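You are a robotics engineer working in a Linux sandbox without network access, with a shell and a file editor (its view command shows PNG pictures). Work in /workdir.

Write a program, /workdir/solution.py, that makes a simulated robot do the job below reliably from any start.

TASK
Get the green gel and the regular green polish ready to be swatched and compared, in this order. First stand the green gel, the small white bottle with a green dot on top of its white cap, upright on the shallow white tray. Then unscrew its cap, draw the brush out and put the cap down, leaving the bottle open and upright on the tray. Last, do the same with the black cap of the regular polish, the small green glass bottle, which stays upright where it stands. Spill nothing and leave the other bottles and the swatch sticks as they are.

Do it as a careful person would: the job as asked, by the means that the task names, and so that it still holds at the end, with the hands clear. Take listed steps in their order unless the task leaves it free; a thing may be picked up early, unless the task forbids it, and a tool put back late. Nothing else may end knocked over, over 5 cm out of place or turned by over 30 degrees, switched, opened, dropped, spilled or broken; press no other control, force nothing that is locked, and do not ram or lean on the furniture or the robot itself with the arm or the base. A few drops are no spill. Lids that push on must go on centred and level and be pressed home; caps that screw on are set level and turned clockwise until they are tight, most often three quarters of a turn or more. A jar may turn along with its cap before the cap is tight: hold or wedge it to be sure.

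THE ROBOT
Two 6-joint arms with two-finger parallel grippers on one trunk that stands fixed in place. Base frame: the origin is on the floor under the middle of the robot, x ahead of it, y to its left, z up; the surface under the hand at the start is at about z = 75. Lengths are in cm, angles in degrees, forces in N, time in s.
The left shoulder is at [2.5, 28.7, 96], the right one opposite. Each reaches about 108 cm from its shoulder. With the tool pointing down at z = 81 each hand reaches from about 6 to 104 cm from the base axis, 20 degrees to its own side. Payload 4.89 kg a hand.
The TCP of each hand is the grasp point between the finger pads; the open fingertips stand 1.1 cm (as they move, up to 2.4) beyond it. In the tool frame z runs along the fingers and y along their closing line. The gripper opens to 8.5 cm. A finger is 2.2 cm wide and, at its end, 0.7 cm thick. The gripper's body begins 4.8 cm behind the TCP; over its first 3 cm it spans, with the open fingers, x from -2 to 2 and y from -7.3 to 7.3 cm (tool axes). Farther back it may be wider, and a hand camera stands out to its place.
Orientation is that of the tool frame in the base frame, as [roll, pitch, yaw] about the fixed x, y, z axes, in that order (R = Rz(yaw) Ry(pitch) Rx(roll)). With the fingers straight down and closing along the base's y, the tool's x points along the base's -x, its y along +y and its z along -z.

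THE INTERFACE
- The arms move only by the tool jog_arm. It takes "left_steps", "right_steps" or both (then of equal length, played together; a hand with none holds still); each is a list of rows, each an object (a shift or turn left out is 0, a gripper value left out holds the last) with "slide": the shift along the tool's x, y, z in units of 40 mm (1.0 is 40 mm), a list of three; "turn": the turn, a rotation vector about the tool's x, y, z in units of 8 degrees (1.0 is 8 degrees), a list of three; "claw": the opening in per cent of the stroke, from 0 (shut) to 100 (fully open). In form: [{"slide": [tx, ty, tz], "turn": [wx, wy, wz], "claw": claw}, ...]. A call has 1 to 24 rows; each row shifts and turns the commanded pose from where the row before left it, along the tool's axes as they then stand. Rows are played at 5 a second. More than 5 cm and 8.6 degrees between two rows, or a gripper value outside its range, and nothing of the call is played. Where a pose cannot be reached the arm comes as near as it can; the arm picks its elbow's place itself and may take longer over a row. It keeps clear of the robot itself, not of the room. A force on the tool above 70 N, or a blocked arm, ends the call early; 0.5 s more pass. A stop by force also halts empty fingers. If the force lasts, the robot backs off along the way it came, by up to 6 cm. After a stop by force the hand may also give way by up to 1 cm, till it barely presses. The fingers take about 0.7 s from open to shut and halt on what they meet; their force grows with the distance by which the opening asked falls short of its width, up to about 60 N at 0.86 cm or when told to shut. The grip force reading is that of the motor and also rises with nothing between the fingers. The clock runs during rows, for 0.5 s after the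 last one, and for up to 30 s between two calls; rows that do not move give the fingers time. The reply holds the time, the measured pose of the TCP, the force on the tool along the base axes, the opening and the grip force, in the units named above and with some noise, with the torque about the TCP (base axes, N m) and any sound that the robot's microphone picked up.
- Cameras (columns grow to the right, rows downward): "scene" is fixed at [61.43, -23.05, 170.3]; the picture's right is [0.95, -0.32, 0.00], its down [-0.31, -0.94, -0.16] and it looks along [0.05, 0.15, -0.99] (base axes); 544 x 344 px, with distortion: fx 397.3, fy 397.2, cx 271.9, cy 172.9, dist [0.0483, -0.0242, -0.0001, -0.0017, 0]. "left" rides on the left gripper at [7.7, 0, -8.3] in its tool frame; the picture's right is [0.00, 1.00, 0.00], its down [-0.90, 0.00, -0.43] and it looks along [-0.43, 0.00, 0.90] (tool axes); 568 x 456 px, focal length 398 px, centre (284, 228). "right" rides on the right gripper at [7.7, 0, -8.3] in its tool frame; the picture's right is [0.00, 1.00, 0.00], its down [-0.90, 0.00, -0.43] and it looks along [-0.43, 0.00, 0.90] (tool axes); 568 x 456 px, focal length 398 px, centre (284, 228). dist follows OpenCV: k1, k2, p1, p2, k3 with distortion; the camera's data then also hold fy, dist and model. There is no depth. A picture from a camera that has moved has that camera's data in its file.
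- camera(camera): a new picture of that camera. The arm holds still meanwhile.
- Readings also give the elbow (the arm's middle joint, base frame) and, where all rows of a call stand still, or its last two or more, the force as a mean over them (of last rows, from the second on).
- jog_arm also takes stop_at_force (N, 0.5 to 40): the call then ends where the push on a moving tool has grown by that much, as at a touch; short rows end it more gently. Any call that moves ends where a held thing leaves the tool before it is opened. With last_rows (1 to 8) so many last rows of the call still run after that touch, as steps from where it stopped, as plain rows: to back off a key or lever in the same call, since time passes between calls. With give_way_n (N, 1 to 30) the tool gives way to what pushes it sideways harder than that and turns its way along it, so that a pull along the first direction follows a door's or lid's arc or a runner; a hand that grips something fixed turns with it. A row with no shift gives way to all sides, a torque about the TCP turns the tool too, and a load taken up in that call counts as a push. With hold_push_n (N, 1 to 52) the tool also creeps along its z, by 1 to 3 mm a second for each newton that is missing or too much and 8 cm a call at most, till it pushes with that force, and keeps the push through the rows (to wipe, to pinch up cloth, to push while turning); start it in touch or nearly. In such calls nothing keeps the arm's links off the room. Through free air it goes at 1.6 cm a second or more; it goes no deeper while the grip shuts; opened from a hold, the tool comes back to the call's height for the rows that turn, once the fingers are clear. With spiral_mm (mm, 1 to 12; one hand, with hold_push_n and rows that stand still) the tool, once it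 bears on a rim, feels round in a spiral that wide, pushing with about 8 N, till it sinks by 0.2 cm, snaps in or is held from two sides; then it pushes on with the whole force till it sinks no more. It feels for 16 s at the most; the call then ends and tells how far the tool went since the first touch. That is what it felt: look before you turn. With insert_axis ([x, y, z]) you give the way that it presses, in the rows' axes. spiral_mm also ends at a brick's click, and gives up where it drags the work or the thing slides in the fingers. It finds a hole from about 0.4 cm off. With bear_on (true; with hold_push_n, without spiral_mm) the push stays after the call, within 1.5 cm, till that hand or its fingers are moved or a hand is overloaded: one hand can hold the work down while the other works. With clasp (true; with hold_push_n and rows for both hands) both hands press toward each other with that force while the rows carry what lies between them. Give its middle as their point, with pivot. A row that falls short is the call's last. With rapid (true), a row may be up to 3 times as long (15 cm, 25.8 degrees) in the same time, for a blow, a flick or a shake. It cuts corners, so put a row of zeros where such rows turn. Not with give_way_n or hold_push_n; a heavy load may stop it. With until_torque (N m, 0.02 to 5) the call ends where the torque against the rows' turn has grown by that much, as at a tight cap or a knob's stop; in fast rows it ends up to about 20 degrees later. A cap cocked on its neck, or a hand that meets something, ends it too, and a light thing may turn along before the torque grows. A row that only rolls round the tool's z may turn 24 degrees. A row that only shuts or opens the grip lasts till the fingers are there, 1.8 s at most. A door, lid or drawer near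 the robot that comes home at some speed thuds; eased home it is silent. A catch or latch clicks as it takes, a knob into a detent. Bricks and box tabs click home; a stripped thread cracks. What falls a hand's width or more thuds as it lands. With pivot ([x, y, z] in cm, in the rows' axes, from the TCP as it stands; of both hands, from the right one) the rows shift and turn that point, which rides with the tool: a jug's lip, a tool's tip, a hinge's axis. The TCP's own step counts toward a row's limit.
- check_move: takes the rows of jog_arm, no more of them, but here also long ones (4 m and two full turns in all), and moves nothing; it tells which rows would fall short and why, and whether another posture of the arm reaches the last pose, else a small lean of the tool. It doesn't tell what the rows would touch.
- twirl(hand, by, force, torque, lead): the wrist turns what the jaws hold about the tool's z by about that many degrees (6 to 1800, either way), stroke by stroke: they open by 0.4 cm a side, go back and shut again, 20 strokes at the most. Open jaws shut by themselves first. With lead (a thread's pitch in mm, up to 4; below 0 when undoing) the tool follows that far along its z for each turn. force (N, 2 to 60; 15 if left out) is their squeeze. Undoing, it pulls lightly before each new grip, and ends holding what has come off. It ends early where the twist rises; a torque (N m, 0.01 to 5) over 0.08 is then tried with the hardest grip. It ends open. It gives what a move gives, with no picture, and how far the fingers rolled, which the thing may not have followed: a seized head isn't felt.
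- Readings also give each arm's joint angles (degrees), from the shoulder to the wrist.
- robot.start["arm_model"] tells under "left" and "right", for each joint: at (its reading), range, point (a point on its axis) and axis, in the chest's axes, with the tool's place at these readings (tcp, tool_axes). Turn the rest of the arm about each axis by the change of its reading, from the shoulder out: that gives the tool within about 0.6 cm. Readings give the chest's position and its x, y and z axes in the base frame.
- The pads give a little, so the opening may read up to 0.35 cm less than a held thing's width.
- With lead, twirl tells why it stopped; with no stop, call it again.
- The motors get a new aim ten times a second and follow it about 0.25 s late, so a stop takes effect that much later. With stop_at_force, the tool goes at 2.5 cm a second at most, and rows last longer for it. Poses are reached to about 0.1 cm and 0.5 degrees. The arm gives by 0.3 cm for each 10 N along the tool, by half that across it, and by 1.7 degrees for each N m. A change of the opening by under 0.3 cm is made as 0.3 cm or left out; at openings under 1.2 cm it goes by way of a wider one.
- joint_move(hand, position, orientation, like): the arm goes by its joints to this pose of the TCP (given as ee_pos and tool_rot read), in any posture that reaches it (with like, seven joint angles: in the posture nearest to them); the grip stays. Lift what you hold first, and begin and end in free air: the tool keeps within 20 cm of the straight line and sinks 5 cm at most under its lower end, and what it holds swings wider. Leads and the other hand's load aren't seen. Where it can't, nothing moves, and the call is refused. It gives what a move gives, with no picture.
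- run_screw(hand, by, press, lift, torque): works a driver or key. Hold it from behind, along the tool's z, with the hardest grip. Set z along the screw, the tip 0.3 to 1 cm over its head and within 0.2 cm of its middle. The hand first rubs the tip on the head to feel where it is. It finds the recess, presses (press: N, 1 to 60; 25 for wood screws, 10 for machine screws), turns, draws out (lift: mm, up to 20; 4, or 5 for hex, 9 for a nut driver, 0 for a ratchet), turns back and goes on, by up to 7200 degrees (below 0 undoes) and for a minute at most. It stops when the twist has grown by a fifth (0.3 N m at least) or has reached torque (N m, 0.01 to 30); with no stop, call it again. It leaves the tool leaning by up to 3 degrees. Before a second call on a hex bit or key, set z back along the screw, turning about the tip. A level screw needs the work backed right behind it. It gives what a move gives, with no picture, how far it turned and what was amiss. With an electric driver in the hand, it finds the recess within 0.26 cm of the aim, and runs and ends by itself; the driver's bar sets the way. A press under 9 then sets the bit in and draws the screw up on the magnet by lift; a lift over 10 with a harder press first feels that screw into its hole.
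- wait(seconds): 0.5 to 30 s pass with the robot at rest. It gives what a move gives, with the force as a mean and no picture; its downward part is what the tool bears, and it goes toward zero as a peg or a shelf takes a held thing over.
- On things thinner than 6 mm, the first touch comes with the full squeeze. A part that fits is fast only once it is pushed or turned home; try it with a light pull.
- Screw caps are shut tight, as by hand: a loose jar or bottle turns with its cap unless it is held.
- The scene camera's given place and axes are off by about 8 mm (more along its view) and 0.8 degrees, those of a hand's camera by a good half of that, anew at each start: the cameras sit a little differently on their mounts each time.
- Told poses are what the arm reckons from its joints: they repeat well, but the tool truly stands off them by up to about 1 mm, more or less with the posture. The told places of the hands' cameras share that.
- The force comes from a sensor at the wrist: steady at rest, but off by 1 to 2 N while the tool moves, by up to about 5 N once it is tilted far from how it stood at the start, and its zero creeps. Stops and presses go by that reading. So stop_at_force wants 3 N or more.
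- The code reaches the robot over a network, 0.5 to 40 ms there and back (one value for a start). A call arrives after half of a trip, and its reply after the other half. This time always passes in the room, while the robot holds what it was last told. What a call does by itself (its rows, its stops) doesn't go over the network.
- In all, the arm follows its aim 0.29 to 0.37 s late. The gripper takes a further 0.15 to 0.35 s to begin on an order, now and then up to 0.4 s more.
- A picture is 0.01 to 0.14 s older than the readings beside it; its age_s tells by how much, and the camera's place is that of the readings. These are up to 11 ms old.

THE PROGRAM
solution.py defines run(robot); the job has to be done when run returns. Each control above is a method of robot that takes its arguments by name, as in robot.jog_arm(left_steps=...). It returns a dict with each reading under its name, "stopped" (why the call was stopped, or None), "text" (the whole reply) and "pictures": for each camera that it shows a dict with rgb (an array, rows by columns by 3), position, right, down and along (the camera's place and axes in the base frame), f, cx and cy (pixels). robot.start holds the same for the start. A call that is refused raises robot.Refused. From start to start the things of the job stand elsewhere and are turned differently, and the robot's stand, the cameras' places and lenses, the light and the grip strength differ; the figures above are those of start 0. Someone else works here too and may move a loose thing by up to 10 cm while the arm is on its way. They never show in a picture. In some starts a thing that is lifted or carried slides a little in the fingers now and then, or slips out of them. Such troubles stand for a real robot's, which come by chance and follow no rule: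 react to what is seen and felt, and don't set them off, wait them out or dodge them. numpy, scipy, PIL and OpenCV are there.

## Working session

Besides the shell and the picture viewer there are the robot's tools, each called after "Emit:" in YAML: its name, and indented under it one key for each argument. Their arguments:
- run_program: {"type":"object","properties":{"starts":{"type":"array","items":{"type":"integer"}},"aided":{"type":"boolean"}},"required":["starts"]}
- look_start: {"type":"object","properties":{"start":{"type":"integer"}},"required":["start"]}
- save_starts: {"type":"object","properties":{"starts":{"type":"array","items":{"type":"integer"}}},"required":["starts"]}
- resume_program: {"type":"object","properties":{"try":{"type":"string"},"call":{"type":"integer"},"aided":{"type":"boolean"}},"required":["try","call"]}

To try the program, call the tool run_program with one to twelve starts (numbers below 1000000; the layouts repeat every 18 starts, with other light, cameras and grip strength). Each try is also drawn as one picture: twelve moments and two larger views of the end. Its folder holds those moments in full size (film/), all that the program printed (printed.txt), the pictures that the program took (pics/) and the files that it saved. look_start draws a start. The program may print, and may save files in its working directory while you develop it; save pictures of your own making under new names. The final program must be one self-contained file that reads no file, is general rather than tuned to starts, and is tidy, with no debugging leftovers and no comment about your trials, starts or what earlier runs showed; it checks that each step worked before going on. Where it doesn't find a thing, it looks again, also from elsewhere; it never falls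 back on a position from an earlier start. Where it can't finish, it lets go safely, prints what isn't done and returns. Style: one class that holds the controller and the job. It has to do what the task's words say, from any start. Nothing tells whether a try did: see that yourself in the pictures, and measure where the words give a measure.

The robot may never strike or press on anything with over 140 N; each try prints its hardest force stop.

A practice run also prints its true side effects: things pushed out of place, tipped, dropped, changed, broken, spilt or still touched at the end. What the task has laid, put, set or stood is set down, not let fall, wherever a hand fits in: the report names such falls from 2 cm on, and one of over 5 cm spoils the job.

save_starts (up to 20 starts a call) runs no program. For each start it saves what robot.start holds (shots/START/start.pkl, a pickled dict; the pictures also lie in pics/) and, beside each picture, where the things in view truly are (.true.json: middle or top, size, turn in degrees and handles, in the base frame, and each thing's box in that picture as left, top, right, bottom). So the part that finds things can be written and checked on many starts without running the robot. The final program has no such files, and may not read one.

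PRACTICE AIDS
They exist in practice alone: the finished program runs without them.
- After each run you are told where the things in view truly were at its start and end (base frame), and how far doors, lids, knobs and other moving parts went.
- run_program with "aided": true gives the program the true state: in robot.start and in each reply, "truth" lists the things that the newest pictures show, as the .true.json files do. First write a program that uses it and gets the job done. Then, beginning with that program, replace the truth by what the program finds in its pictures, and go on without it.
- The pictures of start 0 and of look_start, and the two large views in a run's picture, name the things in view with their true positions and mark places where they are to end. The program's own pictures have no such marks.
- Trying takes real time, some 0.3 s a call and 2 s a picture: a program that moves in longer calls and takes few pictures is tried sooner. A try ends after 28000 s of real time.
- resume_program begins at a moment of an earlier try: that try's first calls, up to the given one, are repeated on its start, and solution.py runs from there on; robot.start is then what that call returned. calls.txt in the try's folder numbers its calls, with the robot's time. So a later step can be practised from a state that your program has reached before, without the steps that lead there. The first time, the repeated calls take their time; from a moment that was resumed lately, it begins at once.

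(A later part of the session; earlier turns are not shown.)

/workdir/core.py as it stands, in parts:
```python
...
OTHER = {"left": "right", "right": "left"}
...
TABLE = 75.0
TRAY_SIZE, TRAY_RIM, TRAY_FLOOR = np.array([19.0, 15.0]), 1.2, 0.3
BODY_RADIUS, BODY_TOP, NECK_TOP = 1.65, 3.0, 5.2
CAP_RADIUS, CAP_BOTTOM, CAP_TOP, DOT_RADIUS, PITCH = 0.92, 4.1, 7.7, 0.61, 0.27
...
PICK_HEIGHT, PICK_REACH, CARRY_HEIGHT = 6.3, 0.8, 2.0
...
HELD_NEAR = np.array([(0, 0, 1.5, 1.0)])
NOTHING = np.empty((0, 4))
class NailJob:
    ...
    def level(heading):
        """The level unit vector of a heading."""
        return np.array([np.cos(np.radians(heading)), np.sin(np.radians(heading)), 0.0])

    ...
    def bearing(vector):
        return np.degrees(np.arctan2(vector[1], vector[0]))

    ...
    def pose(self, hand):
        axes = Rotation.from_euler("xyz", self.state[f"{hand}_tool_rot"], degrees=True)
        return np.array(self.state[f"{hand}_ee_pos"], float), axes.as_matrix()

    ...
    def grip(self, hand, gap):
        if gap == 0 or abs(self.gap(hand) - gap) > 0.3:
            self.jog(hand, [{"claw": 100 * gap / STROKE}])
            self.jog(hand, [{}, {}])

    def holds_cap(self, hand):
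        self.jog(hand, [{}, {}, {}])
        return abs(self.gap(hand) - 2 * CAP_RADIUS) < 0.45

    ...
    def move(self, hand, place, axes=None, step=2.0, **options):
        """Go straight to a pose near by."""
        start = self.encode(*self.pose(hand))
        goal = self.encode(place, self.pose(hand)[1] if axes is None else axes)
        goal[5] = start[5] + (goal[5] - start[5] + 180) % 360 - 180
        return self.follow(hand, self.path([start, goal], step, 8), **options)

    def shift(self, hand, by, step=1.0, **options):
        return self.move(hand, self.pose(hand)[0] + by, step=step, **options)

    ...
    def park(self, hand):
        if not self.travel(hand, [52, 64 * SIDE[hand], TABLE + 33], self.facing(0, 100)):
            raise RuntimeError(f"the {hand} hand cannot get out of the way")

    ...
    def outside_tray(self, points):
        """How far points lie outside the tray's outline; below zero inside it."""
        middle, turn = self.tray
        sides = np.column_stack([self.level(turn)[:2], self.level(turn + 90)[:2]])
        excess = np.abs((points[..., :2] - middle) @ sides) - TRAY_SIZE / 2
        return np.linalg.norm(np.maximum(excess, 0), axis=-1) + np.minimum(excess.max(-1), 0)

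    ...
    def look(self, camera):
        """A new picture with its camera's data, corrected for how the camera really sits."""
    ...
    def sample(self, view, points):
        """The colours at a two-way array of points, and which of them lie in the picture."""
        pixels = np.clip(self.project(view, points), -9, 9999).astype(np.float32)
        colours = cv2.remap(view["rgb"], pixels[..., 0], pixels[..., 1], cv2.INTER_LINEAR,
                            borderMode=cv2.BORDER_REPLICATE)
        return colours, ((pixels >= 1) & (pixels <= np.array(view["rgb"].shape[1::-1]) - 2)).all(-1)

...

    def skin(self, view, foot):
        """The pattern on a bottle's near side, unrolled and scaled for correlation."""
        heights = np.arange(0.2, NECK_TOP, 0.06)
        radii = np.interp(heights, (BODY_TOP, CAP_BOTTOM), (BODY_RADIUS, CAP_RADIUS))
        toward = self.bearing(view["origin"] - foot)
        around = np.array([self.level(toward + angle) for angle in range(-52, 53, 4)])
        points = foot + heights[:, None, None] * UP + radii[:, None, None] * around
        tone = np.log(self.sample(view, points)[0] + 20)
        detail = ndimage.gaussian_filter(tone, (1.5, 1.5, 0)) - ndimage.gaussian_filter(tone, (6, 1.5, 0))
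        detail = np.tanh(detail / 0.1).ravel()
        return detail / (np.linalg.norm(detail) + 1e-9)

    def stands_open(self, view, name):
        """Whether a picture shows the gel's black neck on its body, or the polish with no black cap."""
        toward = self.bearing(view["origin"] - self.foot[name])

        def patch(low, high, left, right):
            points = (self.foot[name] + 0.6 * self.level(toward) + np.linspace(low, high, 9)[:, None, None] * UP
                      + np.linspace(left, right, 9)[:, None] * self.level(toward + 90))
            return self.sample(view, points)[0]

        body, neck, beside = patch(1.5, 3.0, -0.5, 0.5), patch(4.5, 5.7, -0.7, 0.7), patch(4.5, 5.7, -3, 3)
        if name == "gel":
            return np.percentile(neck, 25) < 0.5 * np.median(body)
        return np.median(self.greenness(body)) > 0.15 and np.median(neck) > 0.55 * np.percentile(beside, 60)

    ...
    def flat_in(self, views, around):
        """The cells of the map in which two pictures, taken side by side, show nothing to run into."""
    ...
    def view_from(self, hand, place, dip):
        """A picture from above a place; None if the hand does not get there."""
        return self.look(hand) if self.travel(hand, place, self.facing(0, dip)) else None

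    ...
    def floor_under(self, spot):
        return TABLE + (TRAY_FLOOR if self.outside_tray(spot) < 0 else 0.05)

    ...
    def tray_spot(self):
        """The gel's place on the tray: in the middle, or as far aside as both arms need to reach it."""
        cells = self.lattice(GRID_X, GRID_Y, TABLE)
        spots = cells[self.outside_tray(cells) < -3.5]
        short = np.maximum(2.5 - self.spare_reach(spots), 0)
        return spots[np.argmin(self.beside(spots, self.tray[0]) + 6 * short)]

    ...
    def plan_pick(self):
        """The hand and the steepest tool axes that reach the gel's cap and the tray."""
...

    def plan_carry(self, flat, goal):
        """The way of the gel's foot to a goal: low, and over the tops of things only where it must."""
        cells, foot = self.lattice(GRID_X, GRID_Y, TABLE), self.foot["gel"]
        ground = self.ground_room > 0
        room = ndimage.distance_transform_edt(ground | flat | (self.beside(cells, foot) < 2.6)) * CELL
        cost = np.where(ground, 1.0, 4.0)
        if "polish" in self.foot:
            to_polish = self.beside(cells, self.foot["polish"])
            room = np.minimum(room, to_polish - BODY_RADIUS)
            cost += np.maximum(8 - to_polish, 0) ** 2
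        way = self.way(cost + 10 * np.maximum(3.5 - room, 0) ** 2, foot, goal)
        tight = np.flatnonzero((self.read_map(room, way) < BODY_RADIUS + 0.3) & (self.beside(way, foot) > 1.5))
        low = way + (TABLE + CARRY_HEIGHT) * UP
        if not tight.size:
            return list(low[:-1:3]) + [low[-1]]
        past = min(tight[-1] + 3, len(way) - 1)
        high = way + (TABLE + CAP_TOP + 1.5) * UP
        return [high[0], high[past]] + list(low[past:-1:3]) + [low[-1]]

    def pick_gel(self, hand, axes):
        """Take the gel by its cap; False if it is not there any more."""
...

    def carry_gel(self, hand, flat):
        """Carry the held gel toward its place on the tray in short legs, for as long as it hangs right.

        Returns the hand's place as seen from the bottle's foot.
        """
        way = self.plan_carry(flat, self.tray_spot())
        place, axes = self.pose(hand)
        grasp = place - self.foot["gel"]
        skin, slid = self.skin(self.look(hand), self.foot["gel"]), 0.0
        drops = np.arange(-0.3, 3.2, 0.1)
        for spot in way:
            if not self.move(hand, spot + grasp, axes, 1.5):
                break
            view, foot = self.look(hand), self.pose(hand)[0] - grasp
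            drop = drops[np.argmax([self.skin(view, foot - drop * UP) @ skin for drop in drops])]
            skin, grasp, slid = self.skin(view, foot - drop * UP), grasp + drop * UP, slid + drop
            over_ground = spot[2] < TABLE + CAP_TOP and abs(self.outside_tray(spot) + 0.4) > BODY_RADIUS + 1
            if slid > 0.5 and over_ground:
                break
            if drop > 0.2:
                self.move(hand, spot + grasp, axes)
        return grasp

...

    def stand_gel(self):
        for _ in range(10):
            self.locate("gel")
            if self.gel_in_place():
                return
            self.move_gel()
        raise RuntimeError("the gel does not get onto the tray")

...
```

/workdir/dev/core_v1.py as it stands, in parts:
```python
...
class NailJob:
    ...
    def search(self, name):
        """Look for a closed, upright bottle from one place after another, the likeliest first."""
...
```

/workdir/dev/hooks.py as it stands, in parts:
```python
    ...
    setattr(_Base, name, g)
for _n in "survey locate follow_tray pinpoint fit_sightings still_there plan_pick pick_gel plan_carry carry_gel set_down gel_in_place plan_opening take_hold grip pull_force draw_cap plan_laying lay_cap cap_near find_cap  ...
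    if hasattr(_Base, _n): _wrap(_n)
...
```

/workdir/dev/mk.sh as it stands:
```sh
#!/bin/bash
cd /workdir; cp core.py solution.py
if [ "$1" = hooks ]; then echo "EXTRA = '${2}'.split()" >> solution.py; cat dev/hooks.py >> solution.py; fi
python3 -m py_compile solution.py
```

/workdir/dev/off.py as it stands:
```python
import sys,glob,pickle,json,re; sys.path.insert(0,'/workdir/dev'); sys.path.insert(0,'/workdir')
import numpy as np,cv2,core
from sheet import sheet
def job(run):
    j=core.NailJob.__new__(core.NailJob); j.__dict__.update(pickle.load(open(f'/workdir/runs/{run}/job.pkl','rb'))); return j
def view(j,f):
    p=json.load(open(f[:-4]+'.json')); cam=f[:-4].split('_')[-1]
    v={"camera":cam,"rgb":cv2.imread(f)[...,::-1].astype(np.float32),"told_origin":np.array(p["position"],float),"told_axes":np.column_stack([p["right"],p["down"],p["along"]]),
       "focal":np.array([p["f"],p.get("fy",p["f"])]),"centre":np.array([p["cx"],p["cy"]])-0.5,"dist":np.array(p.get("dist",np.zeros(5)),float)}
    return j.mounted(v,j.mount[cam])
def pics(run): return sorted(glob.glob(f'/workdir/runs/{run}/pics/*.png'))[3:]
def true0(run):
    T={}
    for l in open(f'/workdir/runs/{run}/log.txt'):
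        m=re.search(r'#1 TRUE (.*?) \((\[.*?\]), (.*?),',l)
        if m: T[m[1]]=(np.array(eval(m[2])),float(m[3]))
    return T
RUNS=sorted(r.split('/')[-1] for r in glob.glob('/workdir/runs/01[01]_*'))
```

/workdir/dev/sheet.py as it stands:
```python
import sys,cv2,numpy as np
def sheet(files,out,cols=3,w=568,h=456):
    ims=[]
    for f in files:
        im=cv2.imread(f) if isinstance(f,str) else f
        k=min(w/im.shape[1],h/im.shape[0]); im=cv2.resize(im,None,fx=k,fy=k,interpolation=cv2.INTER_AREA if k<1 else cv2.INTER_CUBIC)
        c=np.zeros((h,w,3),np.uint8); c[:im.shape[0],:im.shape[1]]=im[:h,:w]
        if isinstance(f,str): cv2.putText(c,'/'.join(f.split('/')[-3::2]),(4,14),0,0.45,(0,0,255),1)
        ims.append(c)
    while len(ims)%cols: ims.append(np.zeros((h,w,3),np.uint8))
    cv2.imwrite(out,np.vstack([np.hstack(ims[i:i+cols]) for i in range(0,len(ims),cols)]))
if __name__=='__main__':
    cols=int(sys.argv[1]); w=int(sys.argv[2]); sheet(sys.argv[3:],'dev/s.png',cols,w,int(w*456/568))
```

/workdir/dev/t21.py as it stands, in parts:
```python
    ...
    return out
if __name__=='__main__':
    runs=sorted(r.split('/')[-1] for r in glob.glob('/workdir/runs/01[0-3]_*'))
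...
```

View /workdir/dev/s.png

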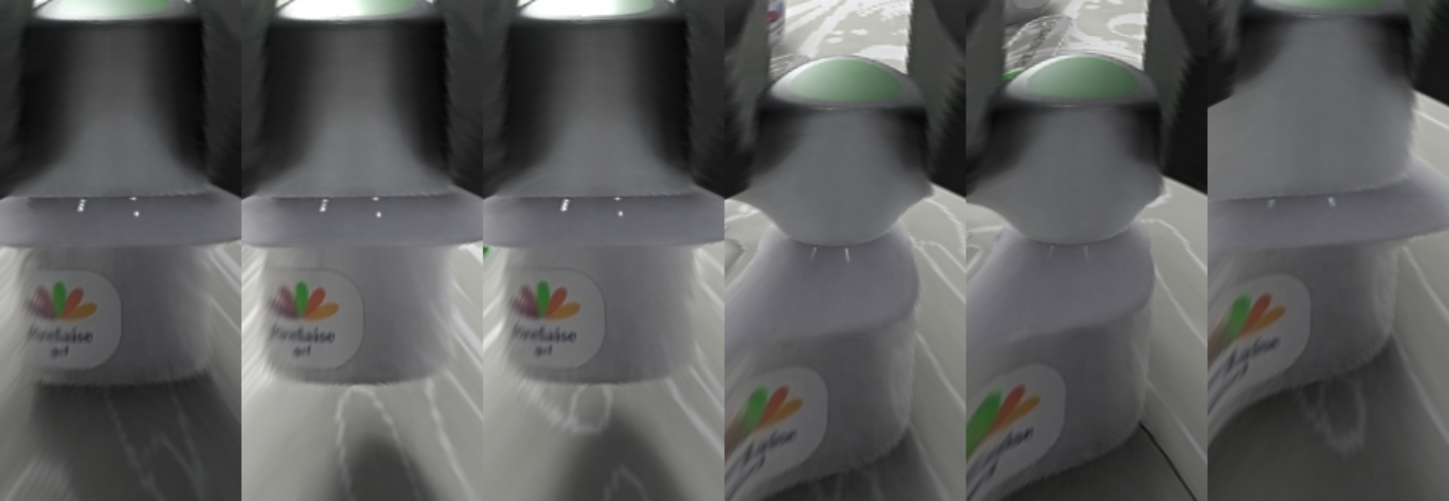

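```bash
cd /workdir/dev; cat > carry.py <<'E'
from off import *
UP=core.UP
def carries(run):
    """list of sequences: (foot0, [(view, true centre)])"""
    L=open(f'/workdir/runs/{run}/log.txt').read().split('\n'); j=job(run); F=pics(run)
    k=-1; out=[]; cur=None; true=None; foot=None
    for l in L:
        m=re.search(r'TRUE green gel bottle \((\[.*?\]), (.*?), (.*?)\)',l)
        if m: true=np.array(eval(m[1]))
        m=re.search(r"pinpoint\(\w+,gel.*'gel': '(\[.*?\])'",l)
        if m: foot=np.array(eval(m[1]))
        if re.search(r'#\d+ pic ',l):
            k+=1
            if cur is not None: cur[1].append((F[k],true))
        if 'plan_carry(' in l: cur=(foot,[])
        if 'carry_gel(' in l and cur is not None: out.append(cur); cur=None
    return j,out
ALL=sorted(r.split('/')[-1] for r in glob.glob('/workdir/runs/01[2-9]_*'))
if __name__=='__main__':
    ims=[]
    for run in ALL:
        try: j,C=carries(run)
        except Exception as e: print(run,'ERR',e); continue
        for foot,seq in C:
            if len(seq)<2: continue
            V=[view(j,f) for f,_ in seq]
            dz=[(V[i]['origin'][2]-V[0]['origin'][2])-(seq[i][1][2]-seq[0][1][2]) for i in range(len(seq))]
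            print(run,len(seq),round(V[0]['origin'][2]-75,1),np.round(dz,1))
            im=cv2.imread(seq[1][0])[100:456,180:390].copy(); cv2.putText(im,run,(2,12),0,0.4,(0,0,255)); ims.append(im)
    from sheet import sheet
    sheet(ims,'s.png',10,170,288)
E
python3 carry.py
```

```text
012_start10 14 12.9 [ 0.  -0.1 -0.1 -0.1 -0.1 -0.  -0.1 -0.1 -0.  -0.1 -0.  -0.1 -0.1 -0. ]
012_start11 15 13.3 [ 0.  -0.1 -0.1 -0.  -0.   0.   0.  -0.1 -0.  -0.1 -0.1  0.  -0.1 -0.
  0. ]
012_start12 15 13.2 [ 0.  -0.  -0.1 -0.1 -0.1 -0.1 -0.1 -0.1 -0.1 -0.  -0.1 -0.  -0.1 -0.1
  0. ]
012_start17 2 11.6 [0.  1.8]
012_start17 15 11.5 [ 0.  -0.1 -0.  -0.1 -0.1 -0.1 -0.1 -0.1 -0.  -0.1 -0.1 -0.  -0.  -0.
 -0. ]
012_start19 13 9.4 [ 0.   0.  -0.1 -0.1 -0.   0.  -0.  -0.  -0.  -0.   0.   0.  -0. ]
012_start2 15 13.3 [ 0.  -0.1 -0.  -0.  -0.1 -0.1 -0.  -0.1  0.  -0.   0.  -0.  -0.1 -0.1
 -0. ]
012_start20 15 13.2 [ 0.  -0.1 -0.  -0.  -0.1 -0.1 -0.  -0.  -0.1 -0.1 -0.1 -0.1 -0.1 -0.
 -0.1]
012_start5 17 13.0 [ 0.  -0.1 -0.   0.  -0.1  0.   0.  -0.1 -0.1 -0.  -0.  -0.1 -0.1 -0.1
 -0.  -0.1 -0. ]
013_start10 14 12.8 [ 0.  -0.1 -0.1 -0.1 -0.1 -0.1 -0.  -0.  -0.1 -0.1 -0.1 -0.1 -0.  -0.1]
013_start19 13 9.4 [ 0.  -0.1 -0.1 -0.1 -0.1 -0.  -0.1 -0.  -0.  -0.  -0.1 -0.1 -0.1]
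013_start21 14 9.5 [ 0.  -0.  -0.1 -0.1 -0.1 -0.1 -0.1  0.   0.  -0.1  0.  -0.   0.  -0. ]
013_start22 15 9.2 [ 0.  -0.  -0.  -0.  -0.  -0.  -0.  -0.  -0.1 -0.1 -0.  -0.1 -0.1 -0.1
 -0.1]
013_start24 16 13.3 [ 0.  -0.1  0.  -0.1 -0.1 -0.1 -0.1 -0.1 -0.1 -0.  -0.1 -0.1 -0.1  0.
 -0.1 -0.1]
013_start26 2 13.2 [0.  1.9]
013_start26 13 13.2 [ 0.  -0.  -0.1 -0.1 -0.1 -0.  -0.  -0.1 -0.1 -0.  -0.1 -0.1 -0.1]
013_start27 16 11.1 [ 0.  -0.  -0.1 -0.1 -0.   0.  -0.1 -0.1 -0.  -0.1 -0.1 -0.  -0.1 -0.1
 -0.1 -0.1]
013_start32 14 11.2 [ 0.  -0.1 -0.  -0.1 -0.1 -0.  -0.1 -0.  -0.  -0.1 -0.1 -0.1 -0.1 -0. ]
013_start33 18 11.3 [ 0.   0.   0.1  0.1 -0.   0.1  0.   0.   0.   0.   0.   0.  -0.1 -0.
 -0.1 -0.  -0.1 -0. ]
013_start34 15 11.4 [ 0.  -0.1 -0.1 -0.1 -0.  -0.  -0.  -0.1 -0.1 -0.1 -0.1 -0.1 -0.1 -0.1
 -0.1]
014_start36 15 11.3 [ 0.  -0.1 -0.1 -0.1 -0.  -0.1 -0.1 -0.  -0.1  0.   0.  -0.  -0.  -0.1
 -0. ]
014_start39 15 9.2 [ 0.  -0.  -0.  -0.1 -0.1 -0.  -0.1 -0.  -0.1 -0.1 -0.1 -0.  -0.  -0.1
 -0.1]
014_start40 17 9.1 [ 0.  -0.  -0.1 -0.1 -0.1 -0.  -0.1 -0.  -0.  -0.1 -0.1 -0.  -0.1 -0.1
 -0.  -0.1 -0.1]
014_start40 6 12.8 [ 0.  -0.1 -0.  -0.1 -0.   0. ]
014_start42 16 13.0 [ 0.  -0.1 -0.1 -0.1 -0.1 -0.1 -0.1 -0.1 -0.1 -0.1 -0.1 -0.  -0.1 -0.1
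 -0.1 -0.1]
014_start43 5 13.1 [ 0.  -0.1 -0.1 -0.  -0.1]
014_start43 2 13.1 [0.  1.9]
014_start43 13 13.2 [0.  0.1 0.1 1.8 1.8 1.8 1.9 1.8 1.8 1.8 1.9 1.8 1.8]
014_start44 8 13.1 [ 0.  -0.1 -0.1 -0.  -0.1 -0.1 -0.1 -0.1]
014_start44 7 12.9 [ 0.  -0.  -0.  -0.1 -0.1 -0.1 -0.1]
014_start45 2 11.0 [0.  1.9]
014_start45 2 10.9 [0.  1.9]
014_start45 16 12.8 [ 0.  -0.1 -0.1 -0.1 -0.  -0.2 -0.  -0.  -0.1 -0.2 -0.  -0.1 -0.  -0.
 -0.1 -0.1]
014_start49 16 13.1 [ 0.  -0.  -0.  -0.1 -0.1 -0.1 -0.1 -0.  -0.1 -0.1 -0.1 -0.1 -0.1 -0.
 -0.1 -0.1]
```

View /workdir/dev/s.png

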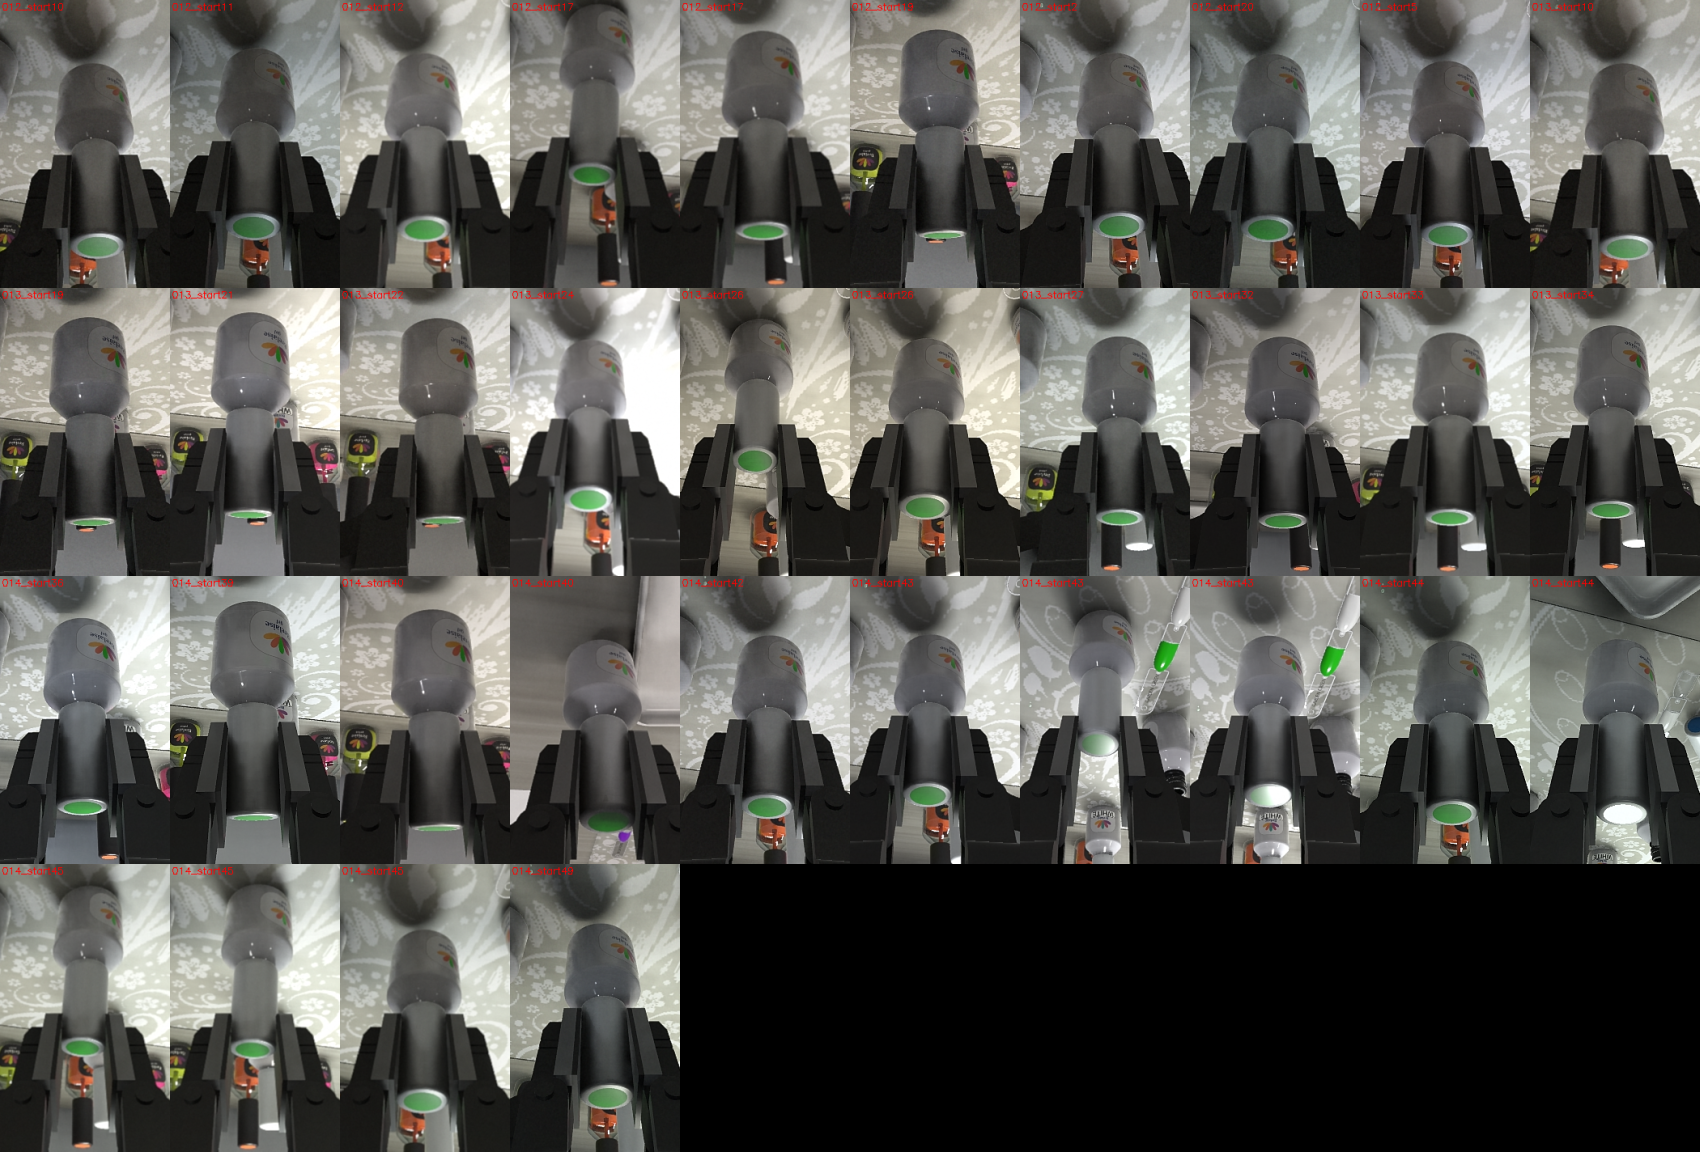

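```bash
cd /workdir/dev; cat > t25.py <<'E'
from carry import *
from scipy import ndimage
np.set_printoptions(precision=2,suppress=True,linewidth=220)
H=np.arange(4.6,8.4,0.02)
def prof(j,view,foot):
    toward=j.bearing(view['origin']-foot)
    around=np.array([j.level(toward+a) for a in range(-20,21,4)])
    tone=np.log(j.sample(view,foot+H[:,None,None]*UP+0.92*around)[0].mean(1)+20)
    return np.abs(ndimage.gaussian_filter1d(tone,3,axis=0,order=1)).max(1)/0.02
rows=[];stat=[]
for run in ALL:
    j,C=carries(run)
    for foot,seq in C:
        if len(seq)<2: continue
        V=[view(j,f) for f,_ in seq]; res=[]
        for v,(f,t) in zip(V,seq):
            dz=(v['origin'][2]-V[0]['origin'][2])-(t[2]-seq[0][1][2])
            g=prof(j,v,foot+v['origin']-V[0]['origin'])
            top=7.7-dz
            stat.append((run,f[-13:],dz,g[H<top-0.45].max(),g[(H>top-0.4)&(H<top+0.4)].max()))
            rows.append(np.clip(g/3,0,1)); 
            k=np.argmax(g>1.0); res.append(H[k]+dz)
        rows.append(np.ones_like(H)*0.4)
        print(run,np.array(res))
a=np.array([s[3] for s in stat]);b=np.array([s[4] for s in stat])
print('side max',np.sort(a)[-10:]);print('edge min',np.sort(b)[:20])
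for i in np.argsort(b)[:8]: print(stat[i])
for i in np.argsort(-a)[:8]: print(stat[i])
cv2.imwrite('s.png',cv2.resize((np.array(rows).T[::-1]*255).astype(np.uint8),None,fx=3,fy=2,interpolation=0))
E
python3 t25.py
```

```text
012_start10 [7.94 7.85 7.89 7.87 7.88 7.94 7.91 7.82 7.83 7.75 7.8  7.71 7.75 7.82]
012_start11 [7.96 7.76 7.77 7.84 7.81 7.87 7.87 7.81 7.83 7.77 7.78 7.84 7.76 7.79 7.84]
012_start12 [7.92 7.89 7.85 7.84 7.89 7.86 7.85 7.89 7.76 7.81 7.76 7.76 7.72 7.75 7.83]
012_start17 [7.92 7.77]
012_start17 [7.94 7.84 7.89 7.87 7.9  7.9  7.87 7.9  7.94 7.85 7.88 7.89 5.98 7.87 5.75]
012_start19 [7.62 7.62 7.61 7.61 7.63 7.65 7.6  7.64 7.61 7.57 7.61 7.64 7.63]
012_start2 [7.82 7.72 7.8  7.8  7.79 7.75 7.8  7.79 7.87 7.67 7.7  7.66 7.63 7.62 7.64]
012_start20 [7.88 7.7  7.76 7.86 7.67 7.67 7.9  7.88 7.73 7.72 7.7  7.72 7.68 7.72 7.58]
012_start5 [7.76 7.7  7.74 7.74 7.72 7.75 7.79 7.71 7.71 7.79 7.78 7.58 7.64 7.6  7.66 7.57 7.35]
013_start10 [7.98 7.89 7.92 7.91 7.94 7.89 7.96 7.96 7.94 7.92 7.78 7.76 7.82 7.81]
013_start19 [7.58 7.5  7.52 7.45 7.49 7.56 7.48 7.58 7.52 7.49 7.51 7.49 7.45]
013_start21 [7.54 7.49 7.44 7.45 7.48 7.45 7.47 7.52 7.52 7.48 7.51 7.55 7.45 7.47]
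013_start22 [7.48 7.45 7.43 7.44 7.44 7.42 7.41 7.42 7.39 7.36 7.41 7.4  7.38 7.38 7.38]
013_start24 [7.56 7.46 7.53 7.5  7.48 7.49 7.51 7.52 7.52 7.43 7.36 7.4  7.33 7.42 7.35 7.36]
013_start26 [7.74 7.85]
013_start26 [7.76 7.65 7.7  7.68 7.71 7.64 7.62 7.55 7.56 7.58 7.53 7.57 7.56]
013_start27 [7.42 7.38 7.37 7.33 7.43 7.36 7.37 7.35 7.42 7.4  7.37 7.4  7.39 7.37 5.64 7.29]
013_start32 [7.56 7.45 7.51 7.46 7.49 7.55 7.49 7.5  7.46 7.41 7.42 7.43 7.54 7.52]
013_start33 [7.6  7.63 7.69 7.66 7.6  7.69 7.63 7.65 7.61 5.99 5.89 7.6  5.64 5.6  5.47 5.42 5.37 5.31]
013_start34 [7.46 7.49 7.48 7.49 7.54 7.53 7.52 7.49 7.51 7.36 7.32 7.35 6.08 5.95 5.87]
014_start36 [7.66 7.58 7.67 7.65 7.6  7.6  7.59 7.6  7.66 7.67 7.7  7.64 7.65 7.57 7.62]
014_start39 [7.78 7.76 7.72 7.72 7.69 7.76 7.71 7.73 7.68 7.72 7.71 7.73 7.73 7.71 7.66]
014_start40 [7.82 7.78 7.76 7.76 7.73 7.78 7.69 7.75 7.78 7.73 7.72 7.78 7.72 7.74 7.81 7.74 7.72]
014_start40 [7.68 7.62 7.62 7.6  7.6  7.65]
014_start42 [7.74 7.69 7.67 7.69 7.71 7.68 7.66 7.69 7.66 7.53 7.51 7.58 7.55 7.53 7.53 7.5 ]
014_start43 [7.5  7.44 7.42 7.49 7.44]
014_start43 [7.48 7.43]
014_start43 [7.48 7.54 7.54 7.71 7.76 8.43 7.56 7.45 7.49 7.44 7.46 7.53 7.45]
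014_start44 [7.78 7.59 7.59 7.68 7.62 7.61 7.59 7.57]
014_start44 [7.68 7.63 7.55 7.62 7.58 7.56 7.61]
014_start45 [7.58 7.61]
014_start45 [7.6  7.55]
014_start45 [7.62 7.57 7.54 7.55 7.59 7.59 7.59 7.63 7.56 7.46 7.49 7.49 7.49 7.41 7.41 7.43]
014_start49 [7.86 7.85 7.83 7.74 7.81 7.78 7.76 7.84 7.8  7.87 7.84 7.65 7.62 7.7  7.65 7.69]
side max [1.08 1.09 1.09 1.1  1.11 1.12 1.12 1.13 1.15 1.21]
edge min [0.98 1.04 1.12 1.17 1.26 1.28 1.41 1.41 1.43 1.46 1.47 1.49 1.5  1.51 1.52 1.53 1.53 1.53 1.55 1.58]
('014_start43', '171_right.png', np.float64(1.829651202339619), np.float32(0.15610604), np.float32(0.9848703))
('014_start43', '108_right.png', np.float64(1.8899919109904744), np.float32(0.39137784), np.float32(1.0350811))
('014_start43', '173_right.png', np.float64(1.880024267028631), np.float32(0.14145616), np.float32(1.1197748))
('014_start40', '145_right.png', np.float64(-0.07952748861707448), np.float32(0.27298403), np.float32(1.1678306))
('012_start5', '076_right.png', np.float64(-0.01992502562849552), np.float32(0.20944805), np.float32(1.2594551))
('014_start40', '142_right.png', np.float64(0.0), np.float32(0.20581211), np.float32(1.2844406))
('012_start12', '070_right.png', np.float64(-0.04005448230910247), np.float32(0.2458975), np.float32(1.4131073))
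('013_start24', '068_right.png', np.float64(-0.07968274408123932), np.float32(0.2205702), np.float32(1.4138538))
('013_start33', '068_right.png', np.float64(0.009865266484524682), np.float32(1.2056254), np.float32(6.337025))
('013_start33', '084_right.png', np.float64(-0.04980237525933262), np.float32(1.1479923), np.float32(4.6879187))
('012_start17', '127_right.png', np.float64(-0.03997255853650472), np.float32(1.1323646), np.float32(3.175903))
('013_start33', '077_right.png', np.float64(-0.0500775119373742), np.float32(1.1210858), np.float32(4.081789))
('013_start34', '077_right.png', np.float64(-0.08993139894901958), np.float32(1.1159996), np.float32(4.825863))
('013_start33', '065_right.png', np.float64(0.009940489169167677), np.float32(1.108096), np.float32(7.357409))
('013_start33', '082_right.png', np.float64(-0.07077330853593367), np.float32(1.0981691), np.float32(4.3164864))
('013_start33', '075_right.png', np.float64(-0.020102224344483943), np.float32(1.0906067), np.float32(4.154574))
```

View /workdir/dev/s.png

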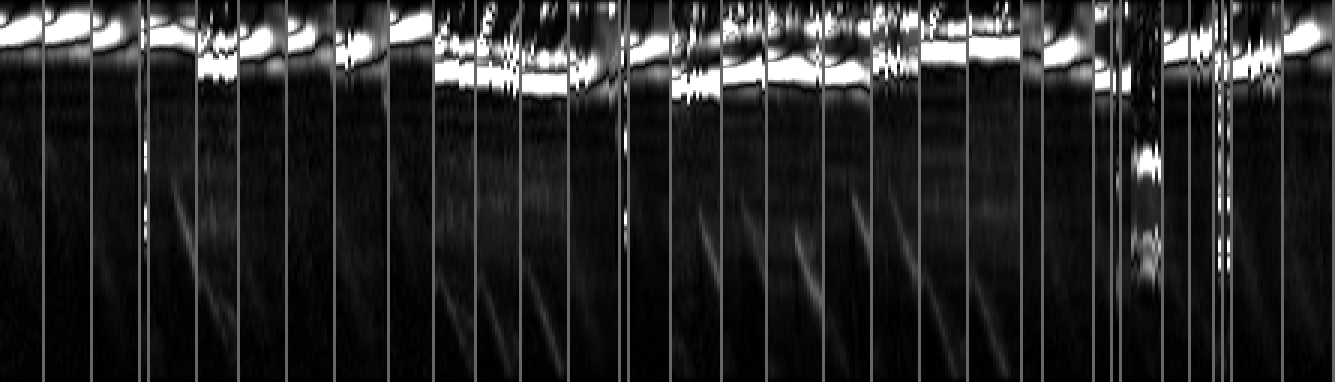

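```bash
cd /workdir/dev; cat > t26.py <<'E'
from carry import *
from scipy import ndimage
np.set_printoptions(precision=2,suppress=True,linewidth=220)
H=np.arange(4.6,8.8,0.02)
def prof(j,view,foot):
    toward=j.bearing(view['origin']-foot)
    around=np.array([j.level(toward+a) for a in range(-20,21,4)])
    tone=np.log(j.sample(view,foot+H[:,None,None]*UP+0.92*around)[0].mean(1)+20)
    rise=ndimage.gaussian_filter1d(tone,3,axis=0,order=1)/0.02
    return rise.mean(1), rise[:,1]-rise[:,[0,2]].mean(1)
stat=[]
for run in ALL:
    j,C=carries(run)
    for foot,seq in C:
        if len(seq)<2: continue
        V=[view(j,f) for f,_ in seq]; res=[]
        for v,(f,t) in zip(V,seq):
            dz=(v['origin'][2]-V[0]['origin'][2])-(t[2]-seq[0][1][2])
            l,c=prof(j,v,foot+v['origin']-V[0]['origin'])
            top=7.7-dz; side=H<top-0.5; at=(H>top-0.5)&(H<top+0.6)
            g=np.abs(l)+8*np.abs(c)
            g=np.maximum(np.abs(l),8*c)
            stat.append((run,f[-13:],round(dz,1),np.abs(l[side]).max(),c[side].max(),np.abs(l[at]).max(),c[at].max(),g[side].max(),g[at].max()))
            res.append(H[np.argmax(g>1.8)]+dz)
        print(run,np.array(res)-res[0])
A=np.array([s[3:] for s in stat])
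print('side lum',np.sort(A[:,0])[-5:],'side tint',np.sort(A[:,1])[-8:])
print('side g',np.sort(A[:,4])[-8:],'edge g',np.sort(A[:,5])[:12])
for i in np.argsort(A[:,5])[:10]: print(stat[i][:3],A[i])
E
python3 t26.py
```

```text
012_start10 [ 0.   -0.09 -0.05 -0.07 -0.06 -0.   -0.03 -0.1   0.01 -0.05  0.04 -0.05 -0.01  0.06]
012_start11 [ 0.   -0.1  -0.07 -0.02 -0.03  0.03  0.03 -0.05  0.01 -0.01 -0.16 -0.1  -0.18 -0.15  0.1 ]
012_start12 [ 0.   -0.03 -0.07 -0.08 -0.03 -0.06 -0.05 -0.03 -0.    0.09  0.02  0.04  0.02  0.03  0.09]
012_start17 [ 0.   -0.13]
012_start17 [ 0.   -0.1  -0.05 -0.07 -0.06 -0.06 -0.07 -0.04  0.   -0.07 -0.06 -0.03 -0.06 -0.05 -0.09]
012_start19 [ 0.    0.   -0.01 -0.01  0.03  0.03 -0.02  0.02  0.01 -0.05  0.01  0.02  0.01]
012_start2 [ 0.   -0.08 -0.   -0.02 -0.03 -0.07 -0.02 -0.01  0.07  0.05 -0.08 -0.14 -0.15 -0.14  0.06]
012_start20 [ 0.   -0.06  0.   -0.02 -0.09 -0.07  0.04  0.02  0.03  0.02  0.02 -0.1  -0.12 -0.1   0.04]
012_start5 [ 0.   -0.06  0.   -0.02 -0.04 -0.01  0.03 -0.05 -0.05  0.05  0.04  0.    0.08  0.04  0.08  0.03  0.09]
013_start10 [ 0.   -0.09 -0.06 -0.07 -0.04 -0.09 -0.02 -0.02 -0.02 -0.06 -0.06 -0.04  0.02  0.03]
013_start19 [ 0.   -0.08 -0.06 -0.11 -0.07 -0.02 -0.08 -0.   -0.06 -0.09 -0.07 -0.09 -0.13]
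013_start21 [ 0.   -0.05 -0.1  -0.09 -0.06 -0.09 -0.07 -0.02 -0.02 -0.06 -0.03  0.01 -0.09 -0.07]
013_start22 [ 0.   -0.03 -0.05 -0.04 -0.04 -0.06 -0.05 -0.06 -0.09 -0.12 -0.07 -0.08 -0.1  -0.1  -0.1 ]
013_start24 [ 0.   -0.1  -0.03 -0.06 -0.08 -0.07 -0.05 -0.02 -0.02  0.07  0.02  0.06 -0.01  0.08  0.01  0.  ]
013_start26 [0.   0.19]
013_start26 [ 0.   -0.01 -0.06 -0.08 -0.05  0.02  0.04 -0.03  0.02 -0.12  0.01  0.05  0.02]
013_start27 [ 0.   -0.04 -0.05 -0.09  0.01 -0.06 -0.05 -0.07 -0.   -0.02 -0.03 -0.02 -0.03 -0.03 -0.06 -0.11]
013_start32 [ 0.   -0.11 -0.05 -0.1  -0.09 -0.01 -0.07  0.02  0.   -0.05 -0.04 -0.05 -0.02 -0.04]
013_start33 [ 0.    0.03  0.09  0.06 -0.    0.09  0.05  0.05  0.01  0.01 -0.01 -0.   -0.08 -0.04 -0.09 -0.08 -0.05 -0.09]
013_start34 [ 0.   -0.07 -0.08 -0.07 -0.02 -0.03 -0.04 -0.09 -0.05 -0.08 -0.1  -0.07 -0.04 -0.05 -0.09]
014_start36 [ 0.   -0.08  0.01 -0.01 -0.08 -0.06 -0.07 -0.06  0.    0.01  0.04 -0.02  0.01 -0.07 -0.02]
014_start39 [ 0.   -0.02 -0.04 -0.06 -0.07 -0.   -0.05 -0.03 -0.1  -0.06 -0.07 -0.05 -0.05 -0.07 -0.12]
014_start40 [ 0.   -0.02 -0.06 -0.06 -0.09 -0.04 -0.11 -0.07 -0.04 -0.07 -0.08 -0.04 -0.1  -0.06 -0.01 -0.08 -0.1 ]
014_start40 [ 0.   -0.1  -0.06 -0.08 -0.06 -0.01]
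014_start42 [ 0.   -0.05 -0.07 -0.05 -0.03 -0.06 -0.08 -0.05 -0.08 -0.03 -0.01  0.04 -0.15 -0.17 -0.17 -0.2 ]
014_start43 [ 0.   -0.06 -0.08 -0.01 -0.06]
014_start43 [ 0.   -0.05]
014_start43 [0.   0.06 0.06 0.19 0.2  0.15 0.22 0.15 0.09 0.02 0.06 0.25 0.13]
014_start44 [ 0.   -0.09 -0.09  0.02 -0.04 -0.03 -0.05 -0.05]
014_start44 [ 0.   -0.05 -0.11 -0.02 -0.06 -0.08 -0.03]
014_start45 [0.   0.03]
014_start45 [ 0.   -0.05]
014_start45 [ 0.   -0.05 -0.08 -0.07 -0.03 -0.03 -0.03  0.01 -0.04 -0.    0.05  0.07 -0.07  0.03  0.01  0.03]
014_start49 [ 0.   -0.01 -0.05 -0.12 -0.05 -0.08 -0.1   0.   -0.04  0.01  0.   -0.03 -0.02  0.06 -0.01  0.03]
side lum [1.07 1.08 1.1  1.11 1.16] side tint [0.06 0.06 0.06 0.07 0.07 0.07 0.07 0.07]
side g [1.06 1.06 1.07 1.07 1.08 1.1  1.11 1.16] edge g [3.38 3.58 3.67 3.7  3.76 3.76 3.81 3.81 3.89 3.89 3.92 4.  ]
('012_start10', '074_right.png', np.float64(-0.0)) [0.24 0.03 3.01 0.42 0.26 3.38]
('012_start11', '076_right.png', np.float64(0.0)) [0.18 0.04 3.58 0.34 0.32 3.58]
('014_start45', '180_right.png', np.float64(-0.1)) [0.17 0.02 3.46 0.46 0.17 3.67]
('012_start2', '065_right.png', np.float64(-0.0)) [0.15 0.03 3.7  0.41 0.25 3.7 ]
('013_start24', '061_right.png', np.float64(-0.1)) [0.23 0.01 3.76 0.42 0.23 3.76]
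('012_start10', '072_right.png', np.float64(-0.1)) [0.18 0.05 3.76 0.32 0.38 3.76]
('013_start10', '075_right.png', np.float64(-0.1)) [0.21 0.05 3.81 0.3  0.44 3.81]
('013_start26', '128_right.png', np.float64(-0.1)) [0.26 0.01 3.37 0.48 0.26 3.81]
('012_start11', '074_right.png', np.float64(-0.0)) [0.2  0.02 3.89 0.33 0.2  3.89]
('014_start49', '067_right.png', np.float64(-0.1)) [0.25 0.03 3.89 0.37 0.25 3.89]
```

```bash
cd /workdir; cp core.py dev/core_v3pre.py; python3 - <<'E'
import re
s=open('core.py').read()
a=s.index('    def skin(self, view, foot):'); b=s.index('    def stands_open(')
s=s[:a]+'''    def top_in(self, view, foot):
        """The height above a foot at which a picture shows the smooth side of the gel's cap to end."""
        fine, toward = 0.02, self.bearing(view["origin"] - foot)
        heights = np.arange(CAP_BOTTOM + 0.5, CAP_TOP + 1.1, fine)
        near_side = CAP_RADIUS * np.array([self.level(toward + angle) for angle in range(-20, 21, 4)])
        tone = np.log(self.sample(view, foot + heights[:, None, None] * UP + near_side)[0].mean(1) + 20)
        rise = ndimage.gaussian_filter1d(tone, 3, axis=0, order=1) / fine
        greener = rise[:, 1] - rise[:, [0, 2]].mean(1)
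        return heights[np.argmax((np.abs(rise.mean(1)) > 2) | (greener > 0.25))]

'''+s[b:]
a=s.index('    def carry_gel(self, hand, flat):'); b=s.index('    def stand_gel(self):')
s=s[:a]+'''    def slid_by(self, hand, grasp, top):
        """How far the gel has slid down in the fingers since its cap's top was seen at a height."""
        drop = top - self.top_in(self.look(hand), self.pose(hand)[0] - grasp)
        return drop if drop > 0.35 else 0.0

    def carry_gel(self, hand, way, grasp, top):
        """Carry the held gel along a way in short legs; once it has slid, only to level ground."""
        axes, slid = self.pose(hand)[1], 0.0
        for spot in way:
            if not self.move(hand, spot + grasp + slid * UP, axes, 1.5):
                return
            before, slid = slid, self.slid_by(hand, grasp, top)
            off_rim = abs(self.outside_tray(spot) + 0.4) > BODY_RADIUS + 1
            if slid > 0.6 and off_rim and spot[2] < TABLE + CAP_TOP:
                return
            if slid > before + 0.2:
                self.move(hand, spot + grasp + slid * UP, axes)

    def set_down(self, hand, grasp, top):
        """Lower the held gel till it stands on level ground, and let go of it."""
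        start, axes = self.pose(hand)
        for step in (0, 0), (3.5, 0), (-3.5, 0), (0, 3.5):
            place = np.r_[start[:2] + step, self.pose(hand)[0][2]]
            standing = self.floor_under(place - grasp) + grasp[2]
            self.move(hand, place, axes)
            self.move(hand, np.r_[place[:2], standing - 0.6], axes, 0.15, stop_at_force=3)
            if self.pose(hand)[0][2] - self.slid_by(hand, grasp, top) < standing + 0.6:
                self.grip(hand, 3.6)
                return
            self.shift(hand, CARRY_HEIGHT * UP)
        raise RuntimeError("the gel finds no level ground")

    def move_gel(self):
        """One go at taking the gel to the tray."""
        hand, axes = self.plan_pick()
        self.park(OTHER[hand])
        x, y, _ = self.foot["gel"]
        pair = [self.view_from(hand, [min(x - 16, 82), y + side, TABLE + 22], 90) for side in (-4, 4)]
        flat = self.flat_in(pair, (x, y)) if all(pair) else np.zeros_like(self.bare)
        if not self.pick_gel(hand, axes):
            return
        self.load[hand] = HELD_NEAR
        grasp, top = self.pose(hand)[0] - self.foot["gel"], self.top_in(self.look(hand), self.foot["gel"])
        self.carry_gel(hand, self.plan_carry(flat, self.tray_spot()), grasp, top)
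        held = self.holds_cap(hand)
        if held:
            self.set_down(hand, grasp, top)
        self.load[hand] = NOTHING
        foot = self.pose(hand)[0] - grasp
        self.foot["gel"] = np.r_[foot[:2], self.floor_under(foot)]
        self.shift(hand, -9 * axes[:, 2] if held else 9 * UP, 1.5)

'''+s[b:]
s=s.replace("BODY_RADIUS, BODY_TOP, NECK_TOP = 1.65, 3.0, 5.2","BODY_RADIUS, NECK_TOP = 1.65, 5.2")
open('core.py','w').write(s)
E
grep -n "BODY_TOP\|skin" core.py; sed -i 's/pick_gel plan_carry carry_gel/pick_gel plan_carry slid_by top_in carry_gel/' dev/hooks.py
cd dev; cat > t27.py <<'E'
from carry import *
err=[]
for run in ALL:
    j,C=carries(run)
    for foot,seq in C:
        if len(seq)<2: continue
        V=[view(j,f) for f,_ in seq]; top=j.top_in(V[0],foot)
        for v,(f,t) in zip(V,seq):
            dz=(v['origin'][2]-V[0]['origin'][2])-(t[2]-seq[0][1][2])
            err.append((top-j.top_in(v,foot+v['origin']-V[0]['origin']),dz,top))
err=np.array(err); n=err[:,1]<1
print(len(err),err[n,0].min(),err[n,0].max(),err[~n,0].min(),err[~n,0].max(),err[:,2].min(),err[:,2].max())
E
python3 t27.py
```

```text
411 -0.1599999999999966 0.09999999999999787 1.5599999999999667 1.9399999999999586 7.439999999999939 7.999999999999927
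```

```bash
cd /workdir; python3 - <<'E'
s=open('core.py').read()
s=s.replace('''            if self.pose(hand)[0][2] - self.slid_by(hand, grasp, top) < standing + 0.6:
                self.grip(hand, 3.6)
''','''            too_high = self.pose(hand)[0][2] - self.slid_by(hand, grasp, top) - standing
            if too_high < (0.6 if self.outside_tray(place - grasp) < 6 else TRAY_RIM):
                self.grip(hand, 3.6)
''')
open('core.py','w').write(s)
E
dev/mk.sh hooks; cat dev/faults.py >> solution.py; python3 -m py_compile solution.py
```

```text
(no output)
```

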